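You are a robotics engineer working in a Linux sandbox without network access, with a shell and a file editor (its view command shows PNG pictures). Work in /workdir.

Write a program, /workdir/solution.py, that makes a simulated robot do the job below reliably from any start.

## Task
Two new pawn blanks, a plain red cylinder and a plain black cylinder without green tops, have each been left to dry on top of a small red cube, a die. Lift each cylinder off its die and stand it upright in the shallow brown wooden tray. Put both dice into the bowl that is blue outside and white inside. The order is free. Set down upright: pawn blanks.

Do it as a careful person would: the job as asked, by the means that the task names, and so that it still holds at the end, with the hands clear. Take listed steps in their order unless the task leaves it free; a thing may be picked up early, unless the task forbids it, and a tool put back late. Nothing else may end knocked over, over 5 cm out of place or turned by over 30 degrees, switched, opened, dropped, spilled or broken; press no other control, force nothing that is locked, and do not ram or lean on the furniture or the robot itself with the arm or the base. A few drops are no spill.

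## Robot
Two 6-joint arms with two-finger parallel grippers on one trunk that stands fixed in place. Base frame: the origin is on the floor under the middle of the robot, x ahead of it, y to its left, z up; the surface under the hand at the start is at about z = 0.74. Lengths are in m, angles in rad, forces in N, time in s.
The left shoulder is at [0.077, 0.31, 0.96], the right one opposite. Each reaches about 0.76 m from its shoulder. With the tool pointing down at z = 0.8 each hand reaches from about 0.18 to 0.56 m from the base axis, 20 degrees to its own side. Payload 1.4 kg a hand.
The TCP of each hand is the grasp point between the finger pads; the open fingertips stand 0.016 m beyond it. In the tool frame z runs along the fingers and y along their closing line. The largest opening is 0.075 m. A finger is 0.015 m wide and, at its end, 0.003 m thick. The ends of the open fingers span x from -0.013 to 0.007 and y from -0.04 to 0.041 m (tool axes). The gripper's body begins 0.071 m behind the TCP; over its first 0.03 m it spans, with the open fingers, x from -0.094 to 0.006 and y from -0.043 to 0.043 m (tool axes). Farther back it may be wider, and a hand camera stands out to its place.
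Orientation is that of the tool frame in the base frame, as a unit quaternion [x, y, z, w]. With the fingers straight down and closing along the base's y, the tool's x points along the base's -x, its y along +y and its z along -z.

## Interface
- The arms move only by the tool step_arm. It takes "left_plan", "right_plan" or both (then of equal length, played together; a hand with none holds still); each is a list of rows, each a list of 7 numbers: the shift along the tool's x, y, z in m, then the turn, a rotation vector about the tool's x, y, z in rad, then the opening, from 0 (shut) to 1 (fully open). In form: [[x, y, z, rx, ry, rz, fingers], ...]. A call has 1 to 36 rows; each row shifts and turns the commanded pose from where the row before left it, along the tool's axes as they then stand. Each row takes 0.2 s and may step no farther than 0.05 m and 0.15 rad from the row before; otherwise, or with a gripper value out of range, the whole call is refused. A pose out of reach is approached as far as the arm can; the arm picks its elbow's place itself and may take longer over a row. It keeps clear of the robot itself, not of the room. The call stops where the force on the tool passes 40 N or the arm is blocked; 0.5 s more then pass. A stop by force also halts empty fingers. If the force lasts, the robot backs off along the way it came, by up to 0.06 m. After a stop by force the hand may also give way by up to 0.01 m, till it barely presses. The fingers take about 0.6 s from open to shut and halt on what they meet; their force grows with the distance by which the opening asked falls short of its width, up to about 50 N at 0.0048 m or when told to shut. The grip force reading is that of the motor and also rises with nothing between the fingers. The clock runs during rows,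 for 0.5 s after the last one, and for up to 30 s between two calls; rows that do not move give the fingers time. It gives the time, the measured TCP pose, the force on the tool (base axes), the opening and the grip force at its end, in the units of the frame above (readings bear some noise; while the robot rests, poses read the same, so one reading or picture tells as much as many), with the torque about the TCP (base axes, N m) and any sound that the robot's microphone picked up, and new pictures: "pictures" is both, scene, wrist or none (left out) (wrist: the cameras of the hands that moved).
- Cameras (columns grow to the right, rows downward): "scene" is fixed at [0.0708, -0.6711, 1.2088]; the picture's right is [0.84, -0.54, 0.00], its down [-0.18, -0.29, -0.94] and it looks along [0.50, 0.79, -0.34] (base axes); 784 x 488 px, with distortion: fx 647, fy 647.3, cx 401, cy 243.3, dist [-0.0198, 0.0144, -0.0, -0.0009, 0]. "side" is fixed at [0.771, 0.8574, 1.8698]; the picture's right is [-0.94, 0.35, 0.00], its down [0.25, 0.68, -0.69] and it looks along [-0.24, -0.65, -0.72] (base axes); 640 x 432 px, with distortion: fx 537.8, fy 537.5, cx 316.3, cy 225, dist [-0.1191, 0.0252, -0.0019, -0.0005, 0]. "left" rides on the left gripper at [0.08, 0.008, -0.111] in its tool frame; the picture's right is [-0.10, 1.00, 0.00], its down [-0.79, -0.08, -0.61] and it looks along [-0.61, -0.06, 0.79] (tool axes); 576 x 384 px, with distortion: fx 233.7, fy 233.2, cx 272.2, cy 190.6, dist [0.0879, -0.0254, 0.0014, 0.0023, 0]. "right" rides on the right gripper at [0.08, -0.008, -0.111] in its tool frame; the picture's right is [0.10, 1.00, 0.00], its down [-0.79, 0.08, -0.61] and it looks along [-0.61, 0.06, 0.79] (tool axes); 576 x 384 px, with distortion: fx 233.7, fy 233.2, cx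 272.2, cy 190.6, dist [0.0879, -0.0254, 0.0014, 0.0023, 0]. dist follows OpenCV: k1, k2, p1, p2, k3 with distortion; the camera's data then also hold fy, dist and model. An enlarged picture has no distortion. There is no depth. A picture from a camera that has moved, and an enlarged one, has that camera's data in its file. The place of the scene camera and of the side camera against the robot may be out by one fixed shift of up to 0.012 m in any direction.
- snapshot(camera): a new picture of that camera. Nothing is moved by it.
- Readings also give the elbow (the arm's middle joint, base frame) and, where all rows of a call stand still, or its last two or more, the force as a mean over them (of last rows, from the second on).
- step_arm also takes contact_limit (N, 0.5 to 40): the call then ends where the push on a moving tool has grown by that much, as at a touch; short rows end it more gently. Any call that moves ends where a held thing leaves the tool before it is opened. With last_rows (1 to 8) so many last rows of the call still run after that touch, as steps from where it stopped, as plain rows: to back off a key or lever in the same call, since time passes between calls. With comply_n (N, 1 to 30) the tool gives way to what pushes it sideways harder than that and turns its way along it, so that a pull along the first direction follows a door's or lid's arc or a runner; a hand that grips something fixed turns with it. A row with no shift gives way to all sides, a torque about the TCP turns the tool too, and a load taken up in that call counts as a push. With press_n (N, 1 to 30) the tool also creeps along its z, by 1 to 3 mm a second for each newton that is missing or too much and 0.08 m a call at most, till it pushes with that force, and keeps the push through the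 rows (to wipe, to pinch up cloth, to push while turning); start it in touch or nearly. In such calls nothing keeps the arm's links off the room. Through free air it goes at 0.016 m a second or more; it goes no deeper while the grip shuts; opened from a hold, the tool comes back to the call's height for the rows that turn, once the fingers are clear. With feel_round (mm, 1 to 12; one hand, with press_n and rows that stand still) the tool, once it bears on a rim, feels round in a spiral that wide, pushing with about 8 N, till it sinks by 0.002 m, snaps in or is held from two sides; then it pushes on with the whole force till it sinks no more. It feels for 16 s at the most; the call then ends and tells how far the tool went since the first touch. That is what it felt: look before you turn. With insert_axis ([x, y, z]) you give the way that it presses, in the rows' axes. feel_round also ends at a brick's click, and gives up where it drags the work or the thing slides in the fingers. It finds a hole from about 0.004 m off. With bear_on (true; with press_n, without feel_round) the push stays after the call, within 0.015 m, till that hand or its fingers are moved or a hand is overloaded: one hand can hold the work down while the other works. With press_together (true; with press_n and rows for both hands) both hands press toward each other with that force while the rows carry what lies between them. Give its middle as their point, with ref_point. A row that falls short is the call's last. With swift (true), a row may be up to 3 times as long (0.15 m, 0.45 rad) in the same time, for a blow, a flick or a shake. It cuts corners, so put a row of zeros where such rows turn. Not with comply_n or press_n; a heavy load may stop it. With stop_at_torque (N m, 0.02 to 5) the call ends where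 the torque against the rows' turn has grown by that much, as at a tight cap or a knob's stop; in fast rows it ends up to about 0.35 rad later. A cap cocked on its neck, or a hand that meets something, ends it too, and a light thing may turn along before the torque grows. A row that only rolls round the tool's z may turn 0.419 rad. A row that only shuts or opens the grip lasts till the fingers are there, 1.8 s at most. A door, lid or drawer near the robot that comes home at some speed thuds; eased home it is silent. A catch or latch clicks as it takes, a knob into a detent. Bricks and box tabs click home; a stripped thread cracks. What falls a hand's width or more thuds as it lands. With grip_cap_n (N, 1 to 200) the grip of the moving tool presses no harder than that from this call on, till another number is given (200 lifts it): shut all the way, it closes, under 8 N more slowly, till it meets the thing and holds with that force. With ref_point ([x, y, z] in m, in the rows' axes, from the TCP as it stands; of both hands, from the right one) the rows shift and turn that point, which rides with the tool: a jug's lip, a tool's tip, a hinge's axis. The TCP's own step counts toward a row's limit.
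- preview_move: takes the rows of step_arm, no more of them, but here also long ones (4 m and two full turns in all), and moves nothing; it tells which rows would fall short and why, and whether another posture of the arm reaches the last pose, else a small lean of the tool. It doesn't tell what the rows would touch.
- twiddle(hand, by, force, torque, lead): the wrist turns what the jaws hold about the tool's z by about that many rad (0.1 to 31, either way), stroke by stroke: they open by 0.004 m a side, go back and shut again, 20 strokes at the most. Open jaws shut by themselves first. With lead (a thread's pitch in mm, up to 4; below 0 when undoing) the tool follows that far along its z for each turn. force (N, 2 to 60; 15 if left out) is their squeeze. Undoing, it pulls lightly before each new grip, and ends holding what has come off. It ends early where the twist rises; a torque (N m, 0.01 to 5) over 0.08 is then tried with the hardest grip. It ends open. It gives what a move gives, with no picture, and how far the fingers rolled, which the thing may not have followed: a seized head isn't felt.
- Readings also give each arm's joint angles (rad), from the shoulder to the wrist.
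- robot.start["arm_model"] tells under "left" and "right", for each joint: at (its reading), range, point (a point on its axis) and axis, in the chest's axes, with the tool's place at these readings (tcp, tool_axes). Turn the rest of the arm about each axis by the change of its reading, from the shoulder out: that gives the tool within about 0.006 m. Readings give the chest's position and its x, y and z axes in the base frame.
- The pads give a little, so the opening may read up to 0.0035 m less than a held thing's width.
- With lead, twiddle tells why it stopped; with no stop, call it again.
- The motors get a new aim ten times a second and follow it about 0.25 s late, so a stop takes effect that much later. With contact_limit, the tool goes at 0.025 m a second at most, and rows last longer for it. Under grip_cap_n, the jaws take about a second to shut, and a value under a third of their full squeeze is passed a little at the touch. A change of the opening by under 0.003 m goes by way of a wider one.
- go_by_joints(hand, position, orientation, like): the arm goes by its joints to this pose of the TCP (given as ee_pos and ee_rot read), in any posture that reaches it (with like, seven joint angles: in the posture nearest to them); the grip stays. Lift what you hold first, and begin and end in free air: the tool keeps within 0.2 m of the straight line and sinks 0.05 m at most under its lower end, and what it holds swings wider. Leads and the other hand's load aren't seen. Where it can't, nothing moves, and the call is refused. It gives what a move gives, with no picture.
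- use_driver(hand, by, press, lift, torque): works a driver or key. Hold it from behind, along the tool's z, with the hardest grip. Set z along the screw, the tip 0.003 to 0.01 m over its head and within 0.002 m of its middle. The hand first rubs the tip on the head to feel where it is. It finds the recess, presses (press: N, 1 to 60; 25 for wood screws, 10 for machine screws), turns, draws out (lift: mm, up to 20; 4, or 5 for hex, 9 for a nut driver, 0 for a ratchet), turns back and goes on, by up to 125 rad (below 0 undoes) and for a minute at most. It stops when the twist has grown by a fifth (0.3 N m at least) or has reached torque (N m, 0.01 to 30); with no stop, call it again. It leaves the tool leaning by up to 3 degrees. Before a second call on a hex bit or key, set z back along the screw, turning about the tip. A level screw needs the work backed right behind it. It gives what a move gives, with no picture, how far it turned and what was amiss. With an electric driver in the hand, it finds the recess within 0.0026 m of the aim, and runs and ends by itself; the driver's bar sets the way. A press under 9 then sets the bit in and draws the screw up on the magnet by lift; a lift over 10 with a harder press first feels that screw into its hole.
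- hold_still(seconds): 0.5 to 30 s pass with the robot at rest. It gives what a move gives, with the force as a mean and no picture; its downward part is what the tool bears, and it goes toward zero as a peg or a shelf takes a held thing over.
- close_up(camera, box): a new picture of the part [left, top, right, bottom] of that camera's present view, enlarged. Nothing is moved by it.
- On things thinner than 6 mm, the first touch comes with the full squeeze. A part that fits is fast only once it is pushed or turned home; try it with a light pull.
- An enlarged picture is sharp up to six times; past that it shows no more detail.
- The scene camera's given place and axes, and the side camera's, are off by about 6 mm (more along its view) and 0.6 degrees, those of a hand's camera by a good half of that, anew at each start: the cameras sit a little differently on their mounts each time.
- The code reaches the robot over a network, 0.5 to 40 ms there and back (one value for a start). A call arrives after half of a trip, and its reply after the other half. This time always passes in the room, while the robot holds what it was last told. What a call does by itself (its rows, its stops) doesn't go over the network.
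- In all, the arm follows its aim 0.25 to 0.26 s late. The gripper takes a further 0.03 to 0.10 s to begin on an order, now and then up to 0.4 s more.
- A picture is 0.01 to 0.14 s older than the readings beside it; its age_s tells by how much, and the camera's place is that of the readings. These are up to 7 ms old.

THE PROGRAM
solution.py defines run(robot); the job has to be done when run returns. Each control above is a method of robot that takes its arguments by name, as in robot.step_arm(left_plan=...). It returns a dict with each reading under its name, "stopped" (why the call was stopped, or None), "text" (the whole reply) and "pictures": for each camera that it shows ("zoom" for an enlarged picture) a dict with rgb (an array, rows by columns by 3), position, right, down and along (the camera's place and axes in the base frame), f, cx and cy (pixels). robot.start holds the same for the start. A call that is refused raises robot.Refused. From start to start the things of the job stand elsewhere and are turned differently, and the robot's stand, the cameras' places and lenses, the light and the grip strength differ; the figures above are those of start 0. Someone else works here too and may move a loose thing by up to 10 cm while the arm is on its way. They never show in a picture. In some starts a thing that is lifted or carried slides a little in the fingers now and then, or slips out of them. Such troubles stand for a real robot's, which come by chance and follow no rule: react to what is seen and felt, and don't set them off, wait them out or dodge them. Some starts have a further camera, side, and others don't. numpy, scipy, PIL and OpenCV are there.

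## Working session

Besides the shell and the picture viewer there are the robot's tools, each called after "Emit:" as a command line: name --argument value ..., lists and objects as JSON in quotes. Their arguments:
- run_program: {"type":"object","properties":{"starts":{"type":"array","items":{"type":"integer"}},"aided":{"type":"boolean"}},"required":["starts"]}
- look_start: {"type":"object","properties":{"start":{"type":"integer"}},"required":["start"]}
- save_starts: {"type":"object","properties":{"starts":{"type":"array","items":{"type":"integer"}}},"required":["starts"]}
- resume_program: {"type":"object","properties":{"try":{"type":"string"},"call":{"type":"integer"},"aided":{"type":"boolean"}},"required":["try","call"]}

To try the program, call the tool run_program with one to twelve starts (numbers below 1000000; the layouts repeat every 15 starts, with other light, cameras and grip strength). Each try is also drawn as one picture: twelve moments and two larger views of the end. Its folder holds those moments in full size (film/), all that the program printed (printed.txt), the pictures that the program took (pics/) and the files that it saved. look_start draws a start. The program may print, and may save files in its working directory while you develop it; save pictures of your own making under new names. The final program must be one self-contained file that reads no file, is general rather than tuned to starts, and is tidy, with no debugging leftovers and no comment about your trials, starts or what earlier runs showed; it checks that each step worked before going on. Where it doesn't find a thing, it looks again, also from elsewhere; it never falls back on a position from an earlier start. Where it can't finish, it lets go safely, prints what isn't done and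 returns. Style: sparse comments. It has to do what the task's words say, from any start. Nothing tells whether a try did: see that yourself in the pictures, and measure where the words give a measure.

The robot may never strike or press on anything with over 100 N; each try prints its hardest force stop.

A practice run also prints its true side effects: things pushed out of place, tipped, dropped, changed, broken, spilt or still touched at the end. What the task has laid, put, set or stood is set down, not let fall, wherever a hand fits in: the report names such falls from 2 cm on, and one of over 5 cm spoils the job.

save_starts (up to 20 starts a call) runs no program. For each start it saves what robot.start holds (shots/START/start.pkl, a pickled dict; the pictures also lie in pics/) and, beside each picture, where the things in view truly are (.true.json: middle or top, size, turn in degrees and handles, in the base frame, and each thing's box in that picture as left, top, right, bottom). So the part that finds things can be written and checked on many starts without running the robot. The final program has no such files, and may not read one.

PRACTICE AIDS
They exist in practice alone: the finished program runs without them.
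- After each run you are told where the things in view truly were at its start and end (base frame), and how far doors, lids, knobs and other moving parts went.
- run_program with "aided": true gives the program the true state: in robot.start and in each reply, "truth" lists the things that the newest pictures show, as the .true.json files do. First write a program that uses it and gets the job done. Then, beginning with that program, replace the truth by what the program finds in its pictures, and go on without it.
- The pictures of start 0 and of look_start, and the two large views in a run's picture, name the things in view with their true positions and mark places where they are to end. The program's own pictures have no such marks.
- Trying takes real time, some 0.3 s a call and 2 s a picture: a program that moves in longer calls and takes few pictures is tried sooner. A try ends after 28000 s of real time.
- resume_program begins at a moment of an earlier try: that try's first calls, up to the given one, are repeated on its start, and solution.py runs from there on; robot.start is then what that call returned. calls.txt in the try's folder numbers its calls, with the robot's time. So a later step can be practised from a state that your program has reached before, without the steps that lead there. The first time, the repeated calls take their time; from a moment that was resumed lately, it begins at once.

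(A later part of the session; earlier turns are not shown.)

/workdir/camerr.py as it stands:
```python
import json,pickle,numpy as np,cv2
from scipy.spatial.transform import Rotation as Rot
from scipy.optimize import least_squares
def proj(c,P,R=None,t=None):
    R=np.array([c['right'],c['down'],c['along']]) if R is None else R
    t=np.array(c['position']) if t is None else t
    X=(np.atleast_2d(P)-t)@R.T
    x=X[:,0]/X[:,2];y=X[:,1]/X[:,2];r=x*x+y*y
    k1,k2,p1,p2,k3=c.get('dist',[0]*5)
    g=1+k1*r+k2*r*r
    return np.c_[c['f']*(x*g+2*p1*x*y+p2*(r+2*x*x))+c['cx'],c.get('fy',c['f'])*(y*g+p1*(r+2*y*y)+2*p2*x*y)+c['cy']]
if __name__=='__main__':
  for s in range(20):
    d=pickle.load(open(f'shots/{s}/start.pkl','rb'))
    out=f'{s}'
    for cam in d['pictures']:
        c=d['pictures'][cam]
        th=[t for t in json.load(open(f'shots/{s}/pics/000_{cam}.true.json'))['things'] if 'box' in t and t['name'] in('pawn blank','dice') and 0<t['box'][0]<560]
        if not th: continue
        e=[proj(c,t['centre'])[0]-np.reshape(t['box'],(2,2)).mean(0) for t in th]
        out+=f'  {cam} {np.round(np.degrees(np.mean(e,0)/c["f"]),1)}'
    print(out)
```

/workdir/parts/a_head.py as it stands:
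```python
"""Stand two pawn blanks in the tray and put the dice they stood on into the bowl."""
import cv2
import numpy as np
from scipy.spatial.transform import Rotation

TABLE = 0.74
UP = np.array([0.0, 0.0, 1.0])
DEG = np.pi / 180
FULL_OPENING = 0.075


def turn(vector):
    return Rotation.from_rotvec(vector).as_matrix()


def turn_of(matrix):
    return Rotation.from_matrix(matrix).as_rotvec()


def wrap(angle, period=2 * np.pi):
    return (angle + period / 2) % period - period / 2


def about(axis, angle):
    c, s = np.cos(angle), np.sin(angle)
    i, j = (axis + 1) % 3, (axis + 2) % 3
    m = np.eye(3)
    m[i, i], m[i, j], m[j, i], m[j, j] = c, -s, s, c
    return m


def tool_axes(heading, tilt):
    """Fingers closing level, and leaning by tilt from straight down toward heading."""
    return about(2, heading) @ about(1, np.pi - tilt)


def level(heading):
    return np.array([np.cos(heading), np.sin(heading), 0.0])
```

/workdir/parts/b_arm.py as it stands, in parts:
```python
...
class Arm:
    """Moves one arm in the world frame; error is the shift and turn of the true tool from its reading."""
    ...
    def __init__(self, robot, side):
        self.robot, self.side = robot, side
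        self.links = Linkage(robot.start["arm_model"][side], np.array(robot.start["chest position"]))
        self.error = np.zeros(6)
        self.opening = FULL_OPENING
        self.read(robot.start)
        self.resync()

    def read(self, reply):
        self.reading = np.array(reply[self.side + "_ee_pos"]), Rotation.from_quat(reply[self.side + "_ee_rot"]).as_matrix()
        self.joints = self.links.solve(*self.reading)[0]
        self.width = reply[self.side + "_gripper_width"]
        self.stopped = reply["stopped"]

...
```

Emit:
run_program --starts '[0,6,10]' --aided true

```text
start 0: the program ran to its end; ended at 95 s after 118 calls; force stops 0; side effects: none; picture: runs/004_start0/film.png
truly, at the start (base frame, m): pawn blank middle [0.43, 0.05, 0.771], turned -90.0 degrees; piece tray top [0.586, 0.088, 0.745], turned 41.0 degrees; pawn blank middle [0.43, -0.1, 0.771], turned -90.0 degrees; dice middle [0.43, 0.05, 0.748], turned -90.0 degrees; bowl middle [0.623, -0.167, 0.774], turned 15.0 degrees; dice middle [0.43, -0.1, 0.748], turned -90.0 degrees; chess rook middle [0.655, 0.498, 0.795], turned -91.0 degrees; kitchen scale tare button middle [0.559, -0.41, 0.759], slid to -0.0 (shut 0.0, open 0.002); chess pawn middle [0.654, 0.529, 0.793], turned -98.0 degrees
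truly, at the end (base frame, m): pawn blank middle [0.608, 0.102, 0.76], turned -75.0 degrees; piece tray top [0.582, 0.081, 0.745], turned 41.0 degrees; pawn blank middle [0.566, 0.069, 0.76], turned -71.0 degrees; dice middle [0.634, -0.165, 0.756], turned -73.0 degrees; bowl middle [0.623, -0.167, 0.774], turned 15.0 degrees; dice middle [0.618, -0.168, 0.756], turned -73.0 degrees; piece tray middle [0.582, 0.081, 0.751], turned 41.0 degrees; chess rook middle [0.655, 0.498, 0.795], turned -91.0 degrees; chess pawn middle [0.654, 0.529, 0.793], turned -98.0 degrees; chess knight middle [0.682, 0.497, 0.798], turned -60.0 degrees; chess pawn middle [0.678, 0.528, 0.793], turned -140.0 degrees
truly, parts that move: kitchen scale tare button slides from 0 (shut) to 2 (open) mm: -0 at the start, -0 to -0 on the way, -0 at the end; work light switch turns from -10 (shut) to 10 (open) degrees: 10 at the start, 10 to 10 on the way, 10 at the end; clock start key slides from 0 (shut) to 2 (open) mm: -0 at the start, -0 to -0 on the way, -0 at the end; clock minutes key slides from 0 (shut) to 2 (open) mm: -0 at the start, -0 to -0 on the way, -0 at the end; clock clear key slides from 0 (shut) to 2 (open) mm: -0 at the start, -0 to -0 on the way, -0 at the end; clock rocker turns from -6 (shut) to 6 (open) degrees: 6 at the start, 6 to 6 on the way, 6 at the end; clock battery lid turns from 0 (shut) to 110 (open) degrees: -0 at the start, -0 to -0 on the way, -0 at the end; top desk pedestal drawer slides from 0 (shut) to 455 (open) mm: 0 at the start, 0 to 0 on the way, 0 at the end
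 w 0.0172 bias [ -0.  -0.   7. -11.   3.   0.] None
  down 0.001 left err mm [ 1.3469 -0.104   1.456 ] w 0.0172 bias [-0.  4.  3. -3.  3.  0.] None
  down -0.002 left err mm [ 0.3469 -0.804   1.556 ] w 0.0172 bias [-0.  4.  3. -3.  3.  0.] None
  down -0.005 left err mm [ 2.2469 -0.904   4.056 ] w 0.0172 bias [-0.  8. 10. -6.  3.  0.] None
open left err mm [ 4.8469  0.296  -0.544 ] w 0.0335 bias [-0.  8. 10. -6.  5.  0.] None
tilt 28.0 head 14.999999999999998
hover right err mm [-4.0653 -4.7849 -3.744 ] w 0.0499 bias [ 0.  6. -7. -0. -0. -1.] None
near right err mm [ 1.0347 -0.6849 -1.544 ] w 0.0499 bias [ 0.  6. -1. -3. -1. -1.] None
  servo right err mm [-1.5653 -0.5849 -2.644 ] w 0.0499 bias [ 0.  6. -1. -4. -4. -1.] None
  servo right err mm [ 0.2347 -0.5849 -2.244 ] w 0.0499 bias [ 0.  0.  0. -4. -4.  1.] None
  servo right err mm [-2.5653  0.1151 -2.944 ] w 0.0499 bias [ 0. -4.  0. -3. -2.  1.] None
  servo right err mm [ 0.3347 -0.9849 -0.144 ] w 0.0499 bias [ 0. -6.  0. -3. -1.  1.] None
shut right err mm [ 1.8347 -0.1849  1.156 ] w 0.0148 bias [ 0. -6.  0. -3. -1.  1.] None
lift right err mm [0.8347 2.1151 1.556 ] w 0.0148 bias [ 0. -8.  0. -3. -1.  1.] None
tilt 28.0
over right err mm [-1.2457 -1.7982  0.856 ] w 0.0148 bias [  0.   7. -13.   4.  -4.   0.] None
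low right err mm [-0.5102 -1.2771  0.056 ] w 0.0148 bias [ 0.  2. -4. -8. -2.  0.] None
open right err mm [ 1.4898 -0.3771  0.956 ] w 0.0277 bias [ 0.  3. -4. -8. -2.  0.] None
tilt 28.0 head 15.000000000000005
hover right err mm [-4.8653 -0.7849 -4.344 ] w 0.0499 bias [-4. -1. -0.  0. -0. -4.] None
near right err mm [-0.2653 -2.3849 -1.544 ] w 0.0499 bias [-4. -1. -0.  0. -0. -4.] None
  servo right err mm [-1.2653 -1.5849 -2.144 ] w 0.0499 bias [-2. -1. -0.  0. -0. -3.] None
  servo right err mm [ 1.7347  0.4151 -0.444 ] w 0.0499 bias [-1. -4. -0.  0. -0. -1.] None
  servo right err mm [ 1.4347 -0.4849  0.756 ] w 0.0499 bias [ 1. -4. -0.  0. -0. -1.] None
  servo right err mm [-0.3653  0.3151 -0.144 ] w 0.0499 bias [ 1. -4. -0.  0. -2. -1.] None
shut right err mm [-0.0653  1.3151  0.556 ] w 0.0148 bias [ 1. -4. -0.  0. -2. -1.] None
lift right err mm [ 0.3347 -0.5849 -0.244 ] w 0.0148 bias [ 0. -1. -3.  5. -0.  0.] None
tilt 28.0
over right err mm [ 0.4133 -2.9883  0.856 ] w 0.0148 bias [ 0.  0. -1.  2. -4.  0.] None
low right err mm [ 0.7488 -0.2672  0.956 ] w 0.0148 bias [ 0.  0. -0. -2. -4.  0.] None
open right err mm [2.9488 0.1328 1.856 ] w 0.0277 bias [ 0.  3. -2. -1. -4.  0.] None

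start 6: the program ran to its end; ended at 95 s after 114 calls; force stops 0; side effects: none; picture: runs/004_start6/film.png
truly, at the start (base frame, m): pawn blank middle [0.48, 0.1, 0.771], turned -90.0 degrees; piece tray top [0.731, 0.132, 0.745], turned 91.0 degrees; pawn blank middle [0.48, -0.05, 0.771], turned -90.0 degrees; dice middle [0.48, 0.1, 0.748], turned -90.0 degrees; bowl middle [0.649, -0.081, 0.774], turned -173.0 degrees; dice middle [0.48, -0.05, 0.748], turned -90.0 degrees; kitchen scale tare button middle [0.609, -0.36, 0.759], slid to -0.0 (shut 0.0, open 0.002)
truly, at the end (base frame, m): pawn blank middle [0.723, 0.105, 0.76], turned -81.0 degrees; piece tray top [0.731, 0.132, 0.745], turned 91.0 degrees; pawn blank middle [0.731, 0.162, 0.76], turned -62.0 degrees; dice middle [0.665, -0.085, 0.756], turned -55.0 degrees; bowl middle [0.649, -0.081, 0.774], turned -173.0 degrees; dice middle [0.637, -0.095, 0.756], turned -70.0 degrees
truly, parts that move: kitchen scale tare button slides from 0 (shut) to 2 (open) mm: -0 at the start, -0 to -0 on the way, -0 at the end; work light switch turns from -10 (shut) to 10 (open) degrees: 10 at the start, 10 to 10 on the way, 10 at the end; clock start key slides from 0 (shut) to 2 (open) mm: -0 at the start, -0 to -0 on the way, -0 at the end; clock minutes key slides from 0 (shut) to 2 (open) mm: -0 at the start, -0 to -0 on the way, -0 at the end; clock clear key slides from 0 (shut) to 2 (open) mm: -0 at the start, -0 to -0 on the way, -0 at the end; clock rocker turns from -6 (shut) to 6 (open) degrees: 6 at the start, 6 to 6 on the way, 6 at the end; clock battery lid turns from 0 (shut) to 110 (open) degrees: -0 at the start, -0 to -0 on the way, -0 at the end;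 top desk pedestal drawer slides from 0 (shut) to 455 (open) mm: 0 at the start, 0 to 0 on the way, 0 at the end
0.001 left err mm [ 0.5805 -0.1035  0.6748] w 0.0172 bias [  1.  12. -16.  -0.   1.  -1.] None
  down -0.002 left err mm [ 2.4805 -1.3035  1.1748] w 0.0172 bias [  2.  12. -16.   3.   1.  -1.] None
  down -0.005 left err mm [ 3.1805 -0.3035  4.5748] w 0.0172 bias [  2.  12. -16.   8.   1.  -1.] None
open left err mm [ 2.0805 -0.2035 -1.8252] w 0.0336 bias [  2.  17. -21.  15.   1.  -1.] None
tilt 28.0 head 14.999999999999993
hover right err mm [-0.0653 -0.3849  0.156 ] w 0.05 bias [ 0.  3. -5.  4.  0.  0.] None
near right err mm [ 0.5347 -1.1849  1.256 ] w 0.05 bias [ 0.  6. -5.  1.  0.  0.] None
  servo right err mm [ 0.9347 -0.7849  5.056 ] w 0.0498 bias [  0.  13.   2. -13.  -1.   1.] None
  servo right err mm [-0.4653  0.5151  4.056 ] w 0.0498 bias [  0.  18.   8. -25.  -2.   1.] None
  servo right err mm [ 1.4347 -0.7849  4.256 ] w 0.0498 bias [  0.  21.  19. -39.  -2.   3.] None
  servo right err mm [-0.6653  1.0151  3.956 ] w 0.0498 bias [  0.  27.  22. -47.  -5.   6.] None
shut right err mm [0.5347 8.6151 3.356 ] w 0.0151 bias [  0.  31.  21. -20.   3.   6.] None
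lift right err mm [ -1.3653  -1.9849 -10.644 ] w 0.0151 bias [  0. -16.   6.  -6.   6.   2.] None
tilt 38.0
over right err mm [ 0.8124 -2.249  12.3451] w 0.0151 bias [ 0.  1.  2. -2.  2.  1.] None
low right err mm [3.6487 0.5213 2.4451] w 0.0151 bias [ 0.  0.  1. -1.  1.  0.] None
open right err mm [3.3487 0.2213 1.8451] w 0.0281 bias [ 0.  0.  5. -3.  1.  0.] None
tilt 28.0 head 14.999999999999998
hover right err mm [ 0.9347 -0.4849  0.156 ] w 0.0502 bias [ 0. -1.  0. -7.  0.  0.] None
near right err mm [0.9347 2.2151 1.256 ] w 0.0502 bias [ 0.  2.  0. -7.  0.  1.] None
  servo right err mm [ 1.8347 -0.3849  3.656 ] w 0.0502 bias [ 0.  8.  0. -7.  0.  1.] None
  servo right err mm [1.2347 1.3151 3.356 ] w 0.05 bias [  0.  11.   9. -17.   0.   1.] None
  servo right err mm [0.7347 1.9151 3.256 ] w 0.05 bias [  0.  16.  14. -23.   0.   1.] None
  servo right err mm [1.7347 0.3151 2.956 ] w 0.05 bias [  0.  23.  14. -23.  -1.   1.] None
shut right err mm [1.4347 5.3151 2.856 ] w 0.0151 bias [ -1.  23.  14. -17.  12.   1.] None
lift right err mm [ 0.2347 -2.4849 -4.544 ] w 0.0151 bias [-0. -3.  2.  0.  4.  0.] None
tilt 32.0
over right err mm [ 1.0487 -2.3763  0.4114] w 0.0149 bias [-0.  2. -4.  5.  1.  0.] None
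low right err mm [4.585  1.294  3.2114] w 0.0149 bias [ -0.   1.  23. -11.  -0.   0.] None
open right err mm [4.585  1.494  3.1114] w 0.0279 bias [ -0.   1.  25. -12.  -3.   0.] None

start 10: the program ran to its end; ended at 96 s after 119 calls; force stops 0; side effects: none; picture: runs/004_start10/film.png
truly, at the start (base frame, m): pawn blank middle [0.43, 0.15, 0.771], turned -90.0 degrees; piece tray top [0.541, 0.193, 0.745], turned -62.0 degrees; pawn blank middle [0.43, 0.0, 0.771], turned -90.0 degrees; dice middle [0.43, 0.15, 0.748], turned -90.0 degrees; bowl middle [0.537, -0.003, 0.774], turned 6.0 degrees; dice middle [0.43, 0.0, 0.748], turned -90.0 degrees; piece tray middle [0.541, 0.193, 0.751], turned -62.0 degrees
truly, at the end (base frame, m): pawn blank middle [0.559, 0.171, 0.76], turned -82.0 degrees; piece tray top [0.54, 0.193, 0.745], turned -62.0 degrees; pawn blank middle [0.528, 0.22, 0.76], turned -60.0 degrees; dice middle [0.553, 0.003, 0.756], turned -149.0 degrees; bowl middle [0.538, -0.004, 0.774], turned 7.0 degrees; dice middle [0.523, -0.018, 0.756], turned -60.0 degrees; kitchen scale tare button middle [0.559, -0.31, 0.759], slid to -0.0 (shut 0.0, open 0.002); piece tray middle [0.54, 0.193, 0.751], turned -62.0 degrees; kitchen scale middle [0.645, -0.255, 0.749], turned -90.0 degrees; chess rook middle [0.655, 0.598, 0.795], turned -91.0 degrees; chess pawn middle [0.654, 0.629, 0.793], turned -98.0 degrees
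truly, parts that move: work light switch turns from -10 (shut) to 10 (open) degrees: 10 at the start, 10 to 10 on the way, 10 at the end; kitchen scale tare button slides from 0 (shut) to 2 (open) mm: -0 at the start, -0 to -0 on the way, -0 at the end; clock start key slides from 0 (shut) to 2 (open) mm: -0 at the start, -0 to -0 on the way, -0 at the end; clock minutes key slides from 0 (shut) to 2 (open) mm: -0 at the start, -0 to -0 on the way, -0 at the end; clock clear key slides from 0 (shut) to 2 (open) mm: -0 at the start, -0 to -0 on the way, -0 at the end; clock rocker turns from -6 (shut) to 6 (open) degrees: 6 at the start, 6 to 6 on the way, 6 at the end; top desk pedestal drawer slides from 0 (shut) to 455 (open) mm: 0 at the start, 0 to 0 on the way, 0 at the end
.004 left err mm [ 1.0347 -0.0075  0.056 ] w 0.0171 bias [ 1.  0. -3. -8.  5. -1.] None
  down 0.001 left err mm [-0.0653  0.5925 -0.744 ] w 0.0171 bias [ 1.  0. -3. -8.  5. -1.] None
  down -0.002 left err mm [ 2.6347 -1.3075  1.756 ] w 0.0171 bias [ 1.  2. -3. -8.  4. -1.] None
  down -0.005 left err mm [3.1347 0.1925 4.356 ] w 0.0171 bias [ 1. 10. -0. -8.  2. -1.] None
open left err mm [ 3.5347  0.1925 -0.144 ] w 0.0337 bias [ 1. 11. -0. -8.  1. -3.] None
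tilt 28.0 head 75.0
hover right err mm [1.1151 0.2347 0.956 ] w 0.05 bias [ 1.  2. -7. -1.  0.  0.] None
near right err mm [-0.3849  0.1347 -0.044 ] w 0.05 bias [ 1.  9. -7. -1.  0.  0.] None
  servo right err mm [2.4151 0.4347 4.656 ] w 0.05 bias [ 1. 12. -7. -1. -0.  0.] None
  servo right err mm [1.6151 2.4347 3.756 ] w 0.05 bias [ 1. 14.  2. -1. -1.  1.] None
  servo right err mm [1.2151 2.1347 3.156 ] w 0.05 bias [ 1. 16.  8. -1. -1.  2.] None
  servo right err mm [1.5151 2.5347 3.556 ] w 0.0499 bias [ 1. 20. 10. -1. -1.  2.] None
shut right err mm [1.9151 2.9347 3.156 ] w 0.0149 bias [ 1. 20. 10. -1. -1.  2.] None
lift right err mm [ -5.6849  -6.4653 -18.744 ] w 0.0149 bias [ 1. -8.  3. -1. -1.  2.] None
tilt 28.0
over right err mm [ 0.6455  0.2632 -1.444 ] w 0.0149 bias [ -1. -11.  11.  -6.  -0.   1.] None
low right err mm [-0.1018 -0.7607  1.456 ] w 0.0149 bias [ -0.   6. -11.  -2.  -0.   0.] None
open right err mm [-0.3018 -0.3607  1.956 ] w 0.0279 bias [ -1.   7. -11.  -2.  -0.   0.] None
tilt 28.0 head 14.999999999999998
hover right err mm [-4.4653 -3.4849 -5.944 ] w 0.0499 bias [-0. -1. -2.  2. -0. -0.] None
near right err mm [ 0.0347 -2.5849 -1.244 ] w 0.0499 bias [-0.  0. -2.  2. -0. -0.] None
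  servo right err mm [-0.8653  0.8151  2.156 ] w 0.0499 bias [-0.  7. -4.  0. -1.  0.] None
  servo right err mm [2.0347 0.2151 1.456 ] w 0.0499 bias [-0.  9. -4.  0. -3.  0.] None
  servo right err mm [1.2347 2.1151 1.756 ] w 0.0499 bias [-0. 10. -4.  2. -3. -1.] None
  servo right err mm [1.3347 2.5151 0.956 ] w 0.0499 bias [-0. 10.  5.  2.  1. -1.] None
shut right err mm [1.1347 5.1151 0.856 ] w 0.0151 bias [-0. 10.  5. 12.  5. -4.] None
lift right err mm [-3.5653 -5.1849 -9.944 ] w 0.0151 bias [ -0. -11.   5.  12.   5.  -4.] None
tilt 28.0
over right err mm [-1.8797 -2.2533 -1.544 ] w 0.0151 bias [-0. -2. -5.  4. -2. -1.] None
low right err mm [1.5729 0.1228 2.156 ] w 0.0151 bias [-0.  4. -4.  1. -1. -0.] None
open right err mm [3.9729 1.7228 2.256 ] w 0.0281 bias [-0.  4. -4.  1. -1. -0.] None
```

```bash
cd /workdir && cat > showlog.py <<'E'
import pickle,sys,numpy as np,cv2
from PIL import Image
L=pickle.load(open(sys.argv[1]+'/log.pkl','rb'))
ims=[]
for a in sys.argv[2:]:
    e=L[int(a.rstrip('z'))];im=(e['zoom'] if a.endswith('z') else e['pic'])['rgb'].copy()
    im=cv2.resize(im,(480,320),interpolation=cv2.INTER_AREA);cv2.putText(im,a+' '+e['tag'],(5,20),0,0.6,(0,255,255),2);ims.append(im)
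while len(ims)%4: ims.append(ims[0]*0)
Image.fromarray(np.vstack([np.hstack(ims[i:i+4]) for i in range(0,len(ims),4)])).save('v/a.png')
if len(sys.argv)<4: print([(i,e['tag']) for i,e in enumerate(L)])
E
python3 showlog.py runs/004_start0 0; python3 showlog.py runs/004_start0 2 3z 4z 5z 6 7z 8z 9z 11z 12z 15 16z 17z 18z 19z 27
```

```text
[(0, 'tips'), (1, 'tips'), (2, 'survey'), (3, 'cyl_hover'), (4, 'cyl_at'), (5, 'cyl_held'), (6, 'tray_hover'), (7, 'tray_low'), (8, 'placed'), (9, 'cyl_hover'), (10, 'cyl_at'), (11, 'cyl_held'), (12, 'tray_hover'), (13, 'tray_low'), (14, 'placed'), (15, 'survey'), (16, 'die_hover'), (17, 'die_at'), (18, 'die_held'), (19, 'bowl_hover'), (20, 'bowl_low'), (21, 'bowl_after'), (22, 'die_hover'), (23, 'die_at'), (24, 'die_held'), (25, 'bowl_hover'), (26, 'bowl_low'), (27, 'bowl_after'), (28, 'survey'), (29, 'end')]
```

View /workdir/v/a.png

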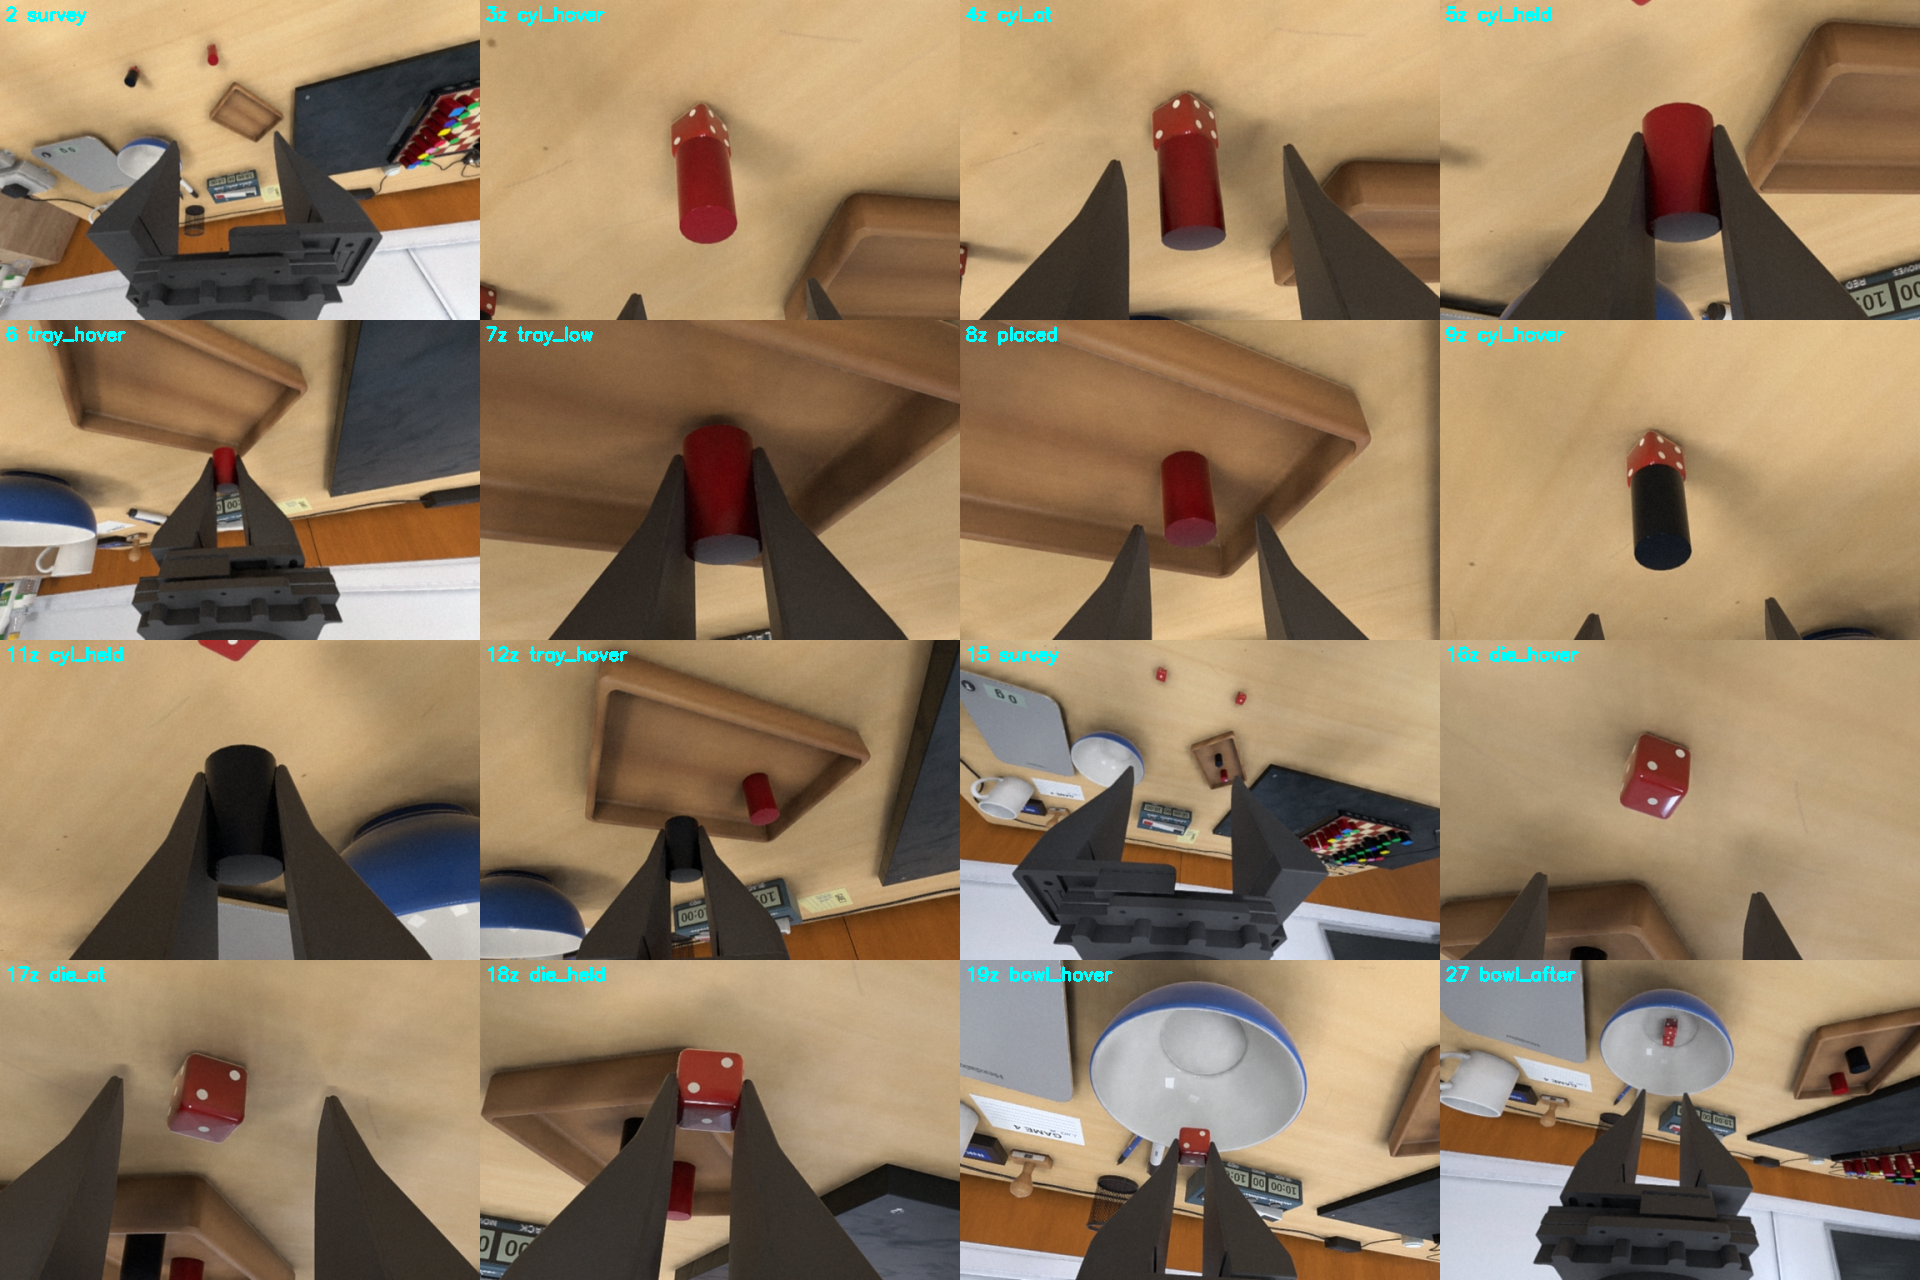

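```bash
cd /workdir && cat > an3.py <<'E'
import pickle,json,numpy as np,cv2
from camerr import proj
np.set_printoptions(precision=2,suppress=True,linewidth=200)
L=pickle.load(open('runs/004_start0/log.pkl','rb'))
last=None
for i,e in enumerate(L):
    t=[x['top'] for x in e['truth'] if 'top' in x]
    if t and t!=last: print(i,e['tag'],t);last=t
for s in range(20):
    d=pickle.load(open(f'shots/{s}/start.pkl','rb'))
    for cam in ('scene','right'):
        c=d['pictures'][cam];im=cv2.GaussianBlur(c['rgb'].astype(float),(0,0),0.8)
        th=json.load(open(f'shots/{s}/pics/000_{cam}.true.json'))['things']
        def col(u):
            u=np.round(u).astype(int)
            if not(0<=u[0]<im.shape[1] and 0<=u[1]<im.shape[0]): return np.ones(3)*np.nan
            return im[u[1],u[0]]
        cy=sorted([t for t in th if t['name']=='pawn blank' and 'box' in t],key=lambda t:-t['centre'][1])
        if len(cy)<2: continue
        P=np.array([[x,y,.74] for x in np.linspace(.33,.42,5) for y in np.linspace(-.15,.15,7)])
        tab=np.nanmedian([col(u) for u in proj(c,P)],0)
        f=lambda v:np.array([np.log((v[0]+8)/(v[1]+8))-np.log((tab[0]+8)/(tab[1]+8)),np.log((v[1]+8)/(v[2]+8))-np.log((tab[1]+8)/(tab[2]+8)),v.max()/tab.max()])
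        tr=[t for t in th if 'top' in t]
        o=f'{s:2d} {cam:5s} tab {tab.round()} red {f(col(np.reshape(cy[0]["box"],(2,2)).mean(0)))} blk {f(col(np.reshape(cy[1]["box"],(2,2)).mean(0)))}'
        if cam=='scene' and tr: o+=f' tray {f(col(proj(c,tr[0]["top"])[0]))}'
        if cam=='right': o+=f' fing {f(im[240,170])}'
        if s%2==0 or s==5: print(o)
E
python3 an3.py
```

```text
0 tips [[0.586, 0.088, 0.745]]
8 placed [[0.585, 0.086, 0.745]]
14 placed [[0.582, 0.081, 0.745]]
 0 scene tab [212. 179. 132.] red [ 1.12 -0.22  0.5 ] blk [-0.13 -0.27  0.1 ] tray [ 0.08 -0.04  0.71]
 0 right tab [201. 173. 131.] red [ 1.13 -0.28  0.58] blk [-0.21 -0.42  0.16] fing [-0.08 -0.2   0.21]
 2 scene tab [228. 191. 148.] red [ 1.02 -0.15  0.46] blk [-0.09 -0.22  0.09] tray [0.13 0.06 0.68]
 2 right tab [175. 141. 104.] red [ 1.23 -0.32  0.55] blk [-0.25 -0.46  0.12] fing [-0.16 -0.34  0.3 ]
 4 scene tab [206. 159. 117.] red [ 1.16 -0.21  0.45] blk [-0.09 -0.27  0.08] tray [ 0.11 -0.03  0.71]
 4 right tab [210. 174. 129.] red [ 1.2  -0.3   0.57] blk [-0.19 -0.41  0.11] fing [-0.11 -0.28  0.24]
 5 scene tab [204. 183. 144.] red [ 1.02 -0.15  0.41] blk [-0.11 -0.24  0.09] tray [0.09 0.02 0.75]
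 5 right tab [142. 118.  85.] red [ 1.05 -0.29  0.51] blk [-0.25 -0.5   0.11] fing [-0.14 -0.34  0.25]
 6 scene tab [177. 144. 115.] red [ 1.02 -0.09  0.44] blk [-0.09 -0.17  0.09] tray [ 0.06 -0.01  0.86]
 6 right tab [178. 151. 114.] red [ 1.17 -0.25  0.48] blk [-0.17 -0.28  0.1 ] fing [-0.09 -0.25  0.21]
 8 scene tab [207. 172. 129.] red [ 1.05 -0.22  0.5 ] blk [-0.15 -0.32  0.1 ] tray [0.09 0.01 0.8 ]
 8 right tab [208. 172. 129.] red [ 1.14 -0.27  0.57] blk [-0.12 -0.31  0.11] fing [-0.17 -0.33  0.33]
10 scene tab [203. 172. 139.] red [ 1.13 -0.21  0.44] blk [-0.09 -0.21  0.08] tray [ 0.08 -0.01  0.73]
10 right tab [205. 173. 135.] red [ 1.13 -0.29  0.51] blk [-0.09 -0.34  0.15] fing [-0.18 -0.32  0.36]
12 scene tab [194. 171. 136.] red [ 1.25 -0.26  0.66] blk [-0.1  -0.27  0.09] tray [0.14 0.08 0.75]
12 right tab [233. 205. 162.] red [ 1.11 -0.26  0.52] blk [-0.14 -0.27  0.11] fing [-0.12 -0.26  0.29]
14 scene tab [216. 178. 124.] red [ 1.06 -0.17  0.43] blk [-0.12 -0.24  0.08] tray [-0.02 -0.21  0.7 ]
14 right tab [197. 161. 112.] red [ 1.16 -0.31  0.57] blk [-0.15 -0.31  0.13] fing [-0.16 -0.31  0.2 ]
16 scene tab [231. 204. 166.] red [ 1.04 -0.23  0.42] blk [-0.12 -0.24  0.11] tray [0.11 0.02 0.7 ]
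16 right tab [198. 175. 138.] red [ 1.14 -0.35  0.57] blk [-0.22 -0.44  0.17] fing [-0.16 -0.35  0.38]
18 scene tab [238. 194. 140.] red [ 1.11 -0.18  0.52] blk [-0.11 -0.22  0.09] tray [0.11 0.05 0.74]
18 right tab [210. 173. 123.] red [ 1.18 -0.3   0.52] blk [-0.18 -0.37  0.11] fing [-0.08 -0.26  0.24]
```

```bash
cd /workdir && cat > an4.py <<'E'
import pickle,json,numpy as np,cv2
from PIL import Image
pics=[]
for s in (0,6,10):
    L=pickle.load(open(f'runs/004_start{s}/log.pkl','rb'));pics+=[L[2]['pic'],L[12]['pic']]
for s,c in ((14,'scene'),(6,'scene'),(12,'scene'),(1,'scene'),(5,'right'),(5,'side')):
    pics.append(pickle.load(open(f'shots/{s}/start.pkl','rb'))['pictures'][c])
ims=[]
for c in pics:
    im=np.log(cv2.GaussianBlur(c['rgb'].astype(np.float32),(0,0),1.0)+8)
    a=im[...,0]-im[...,1];b=im[...,1]-im[...,2]
    m=(a>.05)&(a<.35)&(b>.15)&(b<.5)&(im[...,0]>np.log(130))
    f=np.clip(100+(a-np.median(a[m]))*700,0,255).astype(np.uint8)
    ims.append(cv2.resize(f,(420,280),interpolation=cv2.INTER_AREA))
Image.fromarray(np.vstack([np.hstack(ims[i:i+4]) for i in range(0,len(ims),4)])).save('v/a.png')
E
python3 an4.py
```

```text
(no output)
```

View /workdir/v/a.png

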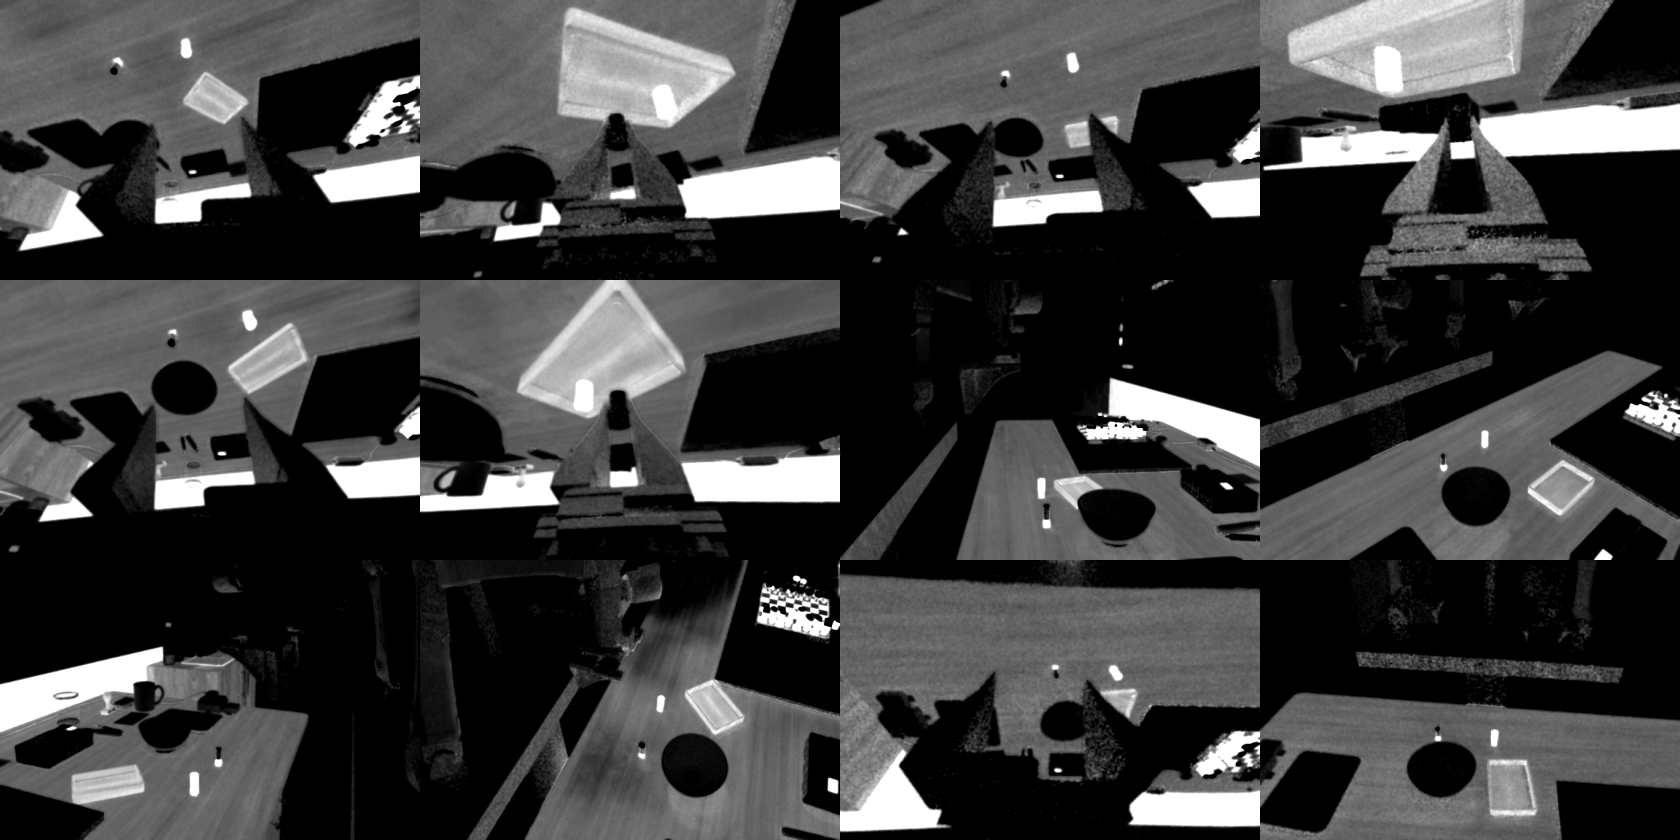

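```bash
cd /workdir && cat > parts/c_view.py <<'E'

def ramp(value, low, high):
    return np.clip((value - low) / (high - low), 0, 1)


def hull(points):
    return cv2.convexHull(points.astype(np.float32), returnPoints=False)[:, 0]


class View:
    """A picture with its camera, and its colours measured against the table's."""

    def __init__(self, picture, arm=None, whole=None):
        self.arm = arm
        self.rgb = cv2.GaussianBlur(picture["rgb"].astype(np.float32), (0, 0), 0.8)
        self.size = np.array(self.rgb.shape[1::-1])
        self.place = np.array(picture["position"])
        self.axes = np.array([picture["right"], picture["down"], picture["along"]])
        self.focal = np.array([picture["f"], picture.get("fy", picture["f"])])
        self.centre = np.array([picture["cx"], picture["cy"]])
        self.dist = np.array(picture.get("dist", np.zeros(5)), float)
        self.tool = arm.reading if arm else (self.place, np.eye(3))
        self.width = arm.width if arm else 0.0
        self.mount = arm.mount if arm else np.zeros(3)
        self.error = arm.error.copy() if arm else np.zeros(6)
        logs = np.log(self.rgb + 8)
        tones = np.dstack([logs[..., 0] - logs[..., 1], logs[..., 1] - logs[..., 2], logs.max(axis=2)])
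        self.table = self.table_tone(tones) if whole is None else whole.table
        warm, yellow, light = np.moveaxis(tones - self.table, 2, 0)
        light = np.exp(light)
        wood = ramp(warm, -0.11, -0.06) * ramp(warm, 0.5, 0.36) * ramp(yellow, -0.22, -0.12) * ramp(light, 0.22, 0.32)
        red = ramp(warm, 0.4, 0.7)
        black = ramp(light, 0.3, 0.2) * (1 - red)
        blue = ramp(yellow, -0.45, -0.65) * ramp(warm, -0.2, -0.35)
        white = ramp(yellow, -0.1, -0.19) * ramp(warm, -0.03, -0.09) * ramp(light, 0.35, 0.5)
        other = (1 - wood) * ramp(light, 0.75, 0.55) * (1 - blue)
        self.cues = {
            "red": np.maximum(red, 0.6 * other * (1 - black)),
            "black": np.maximum(black, 0.6 * other * (1 - red)),
            "tray": ramp(warm, 0.02, 0.12) * ramp(warm, 0.6, 0.4) * ramp(light, 0.2, 0.3) * ramp(yellow, -0.35, -0.25),
            "bowl": np.maximum(blue, white),
            "blue": blue, "wood": wood, "dark": ramp(light, 0.6, 0.45) * (1 - red) * (1 - wood),
        }

    def table_tone(self, tones):
        grid = np.stack(np.meshgrid(np.linspace(0.25, 0.8, 40), np.linspace(-0.4, 0.4, 50), TABLE), -1).reshape(-1, 3)
        pixels = self.pixels(grid)
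        pixels = pixels[self.inside(pixels)].astype(int)
        found = tones[pixels[:, 1], pixels[:, 0]]
        found = found[(np.abs(found[:, 0] - 0.17) < 0.15) & (np.abs(found[:, 1] - 0.32) < 0.2) & (found[:, 2] > 4.4)]
        if len(found) < 20:
            return np.array([0.17, 0.29, 5.3])
        found = found[found[:, 0] < np.percentile(found[:, 0], 25) + 0.05]
        return np.median(found, axis=0)

    def camera(self, error=None):
        error = self.error if error is None else error
        tcp, axes = self.tool
        spin = turn(error[3:])
        return tcp + error[:3] + spin @ (self.place + axes @ self.mount - tcp), self.axes @ spin.T

    def flat(self, points, error=None):
        place, axes = self.camera(error)
        seen = (np.atleast_2d(points) - place) @ axes.T
        return seen[:, :2] / np.maximum(seen[:, 2:], 0.005)

    def distort(self, flat):
        k1, k2, p1, p2, _ = self.dist
        x, y = flat.T
        r = np.minimum(x * x + y * y, 2.5)
        gain = 1 + k1 * r + k2 * r * r
        bent = np.stack([x * gain + 2 * p1 * x * y + p2 * (r + 2 * x * x), y * gain + p1 * (r + 2 * y * y) + 2 * p2 * x * y], 1)
        return bent * self.focal + self.centre

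    def pixels(self, points, error=None):
        return self.distort(self.flat(points, error))

    def rays(self, pixels):
        pixels = np.atleast_2d(pixels)
        flat = (pixels - self.centre) / self.focal
        for _ in range(8):
            flat = flat + (pixels - self.distort(flat)) / self.focal
        return np.c_[flat, np.ones(len(flat))] @ self.camera()[1]

    def on_plane(self, pixels, height):
        place, rays = self.camera()[0], self.rays(pixels)
        return place + rays * ((height - place[2]) / np.minimum(rays[:, 2], -0.02))[:, None]

    def scale(self, point):
        place, axes = self.camera()
        return self.focal[0] / max((point - place) @ axes[2], 0.02)

    def inside(self, pixels, margin=2):
        return ((pixels >= margin) & (pixels <= self.size - 1 - margin)).all(axis=-1)

    def from_tool(self, points):
        tcp, axes = self.tool
        return tcp + self.error[:3] + np.asarray(points) @ (turn(self.error[3:]) @ axes).T

    def silhouette(self, points, error=None):
        flat = self.flat(points, error)
        corners = flat[hull(flat)]
        steps = np.linspace(0, 1, 6, endpoint=False)[:, None, None]
        line = (corners + steps * (np.roll(corners, -1, 0) - corners)).swapaxes(0, 1).reshape(-1, 2)
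        mask = np.zeros(self.rgb.shape[:2], np.uint8)
        cv2.fillPoly(mask, [np.clip(self.distort(line) * 8, -8e4, 8e4).round().astype(np.int32)], 1, shift=3)
        return mask > 0

    def hidden(self):
        """Pixels that the hand itself covers."""
        mask = np.zeros(self.rgb.shape[:2], bool)
        if self.arm:
            for side in (-1, 1):
                for pair in zip(FINGER, FINGER[1:]):
                    box = [(x, side * (self.width / 2 + y), z) for z, front, back, thick in pair
                           for x in (front, back + 0.001) for y in (-0.0005, thick + 0.0015)]
                    mask |= self.silhouette(self.from_tool(box))
            mask |= self.silhouette(self.from_tool([(x, y, z) for x in (-0.094, 0.012) for y in (-0.06, 0.06) for z in (-0.055, -0.11)]))
        return mask

    def fingertips(self):
        """Where the two fingertips show, or None if the background hides one."""
        found = []
        for side in (-1, 1):
            tip = FINGERTIP * [1, side, 1] + [0, side * self.width / 2, 0]
            here, ahead = self.pixels(self.from_tool([tip, tip + [0.0008, 0, 0.0006]]))
            span = np.arange(-110, 111) / 10
            across = (ahead - here) @ [[0, 1], [-1, 0]]
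            grid = here - span[:, None, None] * (ahead - here) + span[None, :, None] * across
            dark = sample(self.cues["dark"], grid) > 0.5
            count, labels, stats, _ = cv2.connectedComponentsWithStats(dark.astype(np.uint8))
            if count < 2 or not self.inside(grid).all():
                return None
            best = 1 + np.argmax(stats[1:, 4])
            top = stats[best, 1]
            if not 0 < top < 180 or top + stats[best, 3] < len(span):
                return None
            near, far = (np.nonzero(labels[top + depth] == best)[0] for depth in (12, 35))
            if not (15 < len(near) < 50 and len(near) <= len(far) < 75) or near[0] == 0 or near[-1] == len(span) - 1:
                return None
            found.append((tip, here - span[top] * (ahead - here) + span[near].mean() * across))
        return found


def sample(image, pixels):
    pixels = pixels.astype(np.float32)
    return cv2.remap(image.astype(np.float32, copy=False), pixels[..., 0], pixels[..., 1], cv2.INTER_LINEAR, borderMode=cv2.BORDER_REPLICATE)

E
python3 - <<'E'
import re
s=open('/workdir/parts/a_head.py').read()
s=s.replace('FULL_OPENING = 0.075\n','''FULL_OPENING = 0.075
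# Sections of a finger along the tool's z: z, front x, back x, thickness.
FINGER = [(0.017, -0.006, 0.005, 0.003), (0.0, -0.022, 0.007, 0.007), (-0.025, -0.048, 0.009, 0.014),
          (-0.04, -0.066, 0.01, 0.02), (-0.05, -0.094, 0.011, 0.023), (-0.065, -0.094, 0.011, 0.023)]
FINGERTIP = np.array([0.004, 0.0015, 0.016])
''')
open('/workdir/parts/a_head.py','w').write(s)
s=open('/workdir/parts/b_arm.py').read()
s=s.replace("        self.error = np.zeros(6)\n","        self.error, self.mount = np.zeros(6), np.zeros(3)\n")
open('/workdir/parts/b_arm.py','w').write(s)
E
cat parts/a_head.py parts/b_arm.py parts/c_view.py > lib.py
cat > an5.py <<'E'
import pickle,numpy as np,cv2
from lib import *
from types import SimpleNamespace as NS
from scipy.optimize import least_squares
from PIL import Image
np.set_printoptions(precision=2,suppress=True,linewidth=200)
def mount(v):
    f=v.fingertips()
    if f is None: return None
    P=v.from_tool([a for a,_ in f]);U=np.array([b for _,b in f])
    def res(m): v.mount=m;return (v.pixels(P)-U).ravel()
    r=least_squares(res,np.zeros(3));v.mount=r.x;return np.r_[r.x*1e3,np.abs(r.fun).max()/v.scale(P[0])*1e3]
if __name__=='__main__':
  ims=[]
  for s in (0,6,10):
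    L=pickle.load(open(f'runs/004_start{s}/log.pkl','rb'))
    for side in('left','right'):
      o=[]
      for e in L:
        if e['side']!=side or e['tag'] not in('tips','cyl_at','die_at','survey'): continue
        A=NS(reading=e['read'],width=e['width'],error=np.zeros(6),mount=np.zeros(3))
        w=View(e['pic'],A);v=View(e['zoom'],A,w) if 'zoom' in e else w
        m=mount(v);o.append(f"{e['tag']} {m}")
        if s==0 and len(ims)<4 and m is not None:
            w.mount=v.mount;im=e['pic']['rgb'].copy();im=(255*(im/255.)**.6).astype(np.uint8);h=w.hidden();im[h^(cv2.erode(h.astype(np.uint8),None)>0)]=(0,255,0);ims.append(im)
      print(s,side,*o)
  Image.fromarray(np.vstack([np.hstack(ims[:2]),np.hstack(ims[2:])])).save('v/a.png')
  M=[]
  for s in range(20):
    d=pickle.load(open(f'shots/{s}/start.pkl','rb'))
    for side in('left','right'):
        A=Arm(NS(start=d),side);M.append(mount(View(d['pictures'][side],A)))
  print(sum(m is None for m in M));M=np.array([m for m in M if m is not None]);print(M.mean(0),M.std(0),M.max(0),M.min(0))
E
python3 an5.py
```

```text
0 left tips [ 0.34  1.24 -0.6   0.21] survey None cyl_at None cyl_at None
0 right tips [-4.33  3.18  2.14  0.12] survey [-4.94  3.29  2.93  0.24] die_at None die_at None survey None
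6 left tips [-9.81 -2.21 11.24  0.01] survey [-9.62 -2.21 12.44  0.05] cyl_at None cyl_at None
6 right tips [ 0.82  5.71 -1.11  0.02] survey None die_at None die_at None survey None
10 left tips [-2.66  0.1   3.64  0.21] survey [-2.13  0.42  5.21  0.2 ] cyl_at None cyl_at None
10 right tips [-0.42 -3.11  1.8   0.01] survey [ 0.05 -3.02  4.14  0.01] die_at [ 1.73 -2.45 -0.09  0.06] die_at None survey [ 0.11 -3.19  3.75  0.13]Traceback (most recent call last):
  File "/workdir/an5.py", line 27, in <module>
    Image.fromarray(np.vstack([np.hstack(ims[:2]),np.hstack(ims[2:])])).save('v/a.png')
                    ~~~~~~~~~^^^^^^^^^^^^^^^^^^^^^^^^^^^^^^^^^^^^^^^^^
    return _nx.concatenate(arrs, 0, dtype=dtype, casting=casting)
           ~~~~~~~~~~~~~~~^^^^^^^^^^^^^^^^^^^^^^^^^^^^^^^^^^^^^^^
ValueError: all the input array dimensions except for the concatenation axis must match exactly, but along dimension 1, the array at index 0 has size 1152 and the array at index 1 has size 576
```

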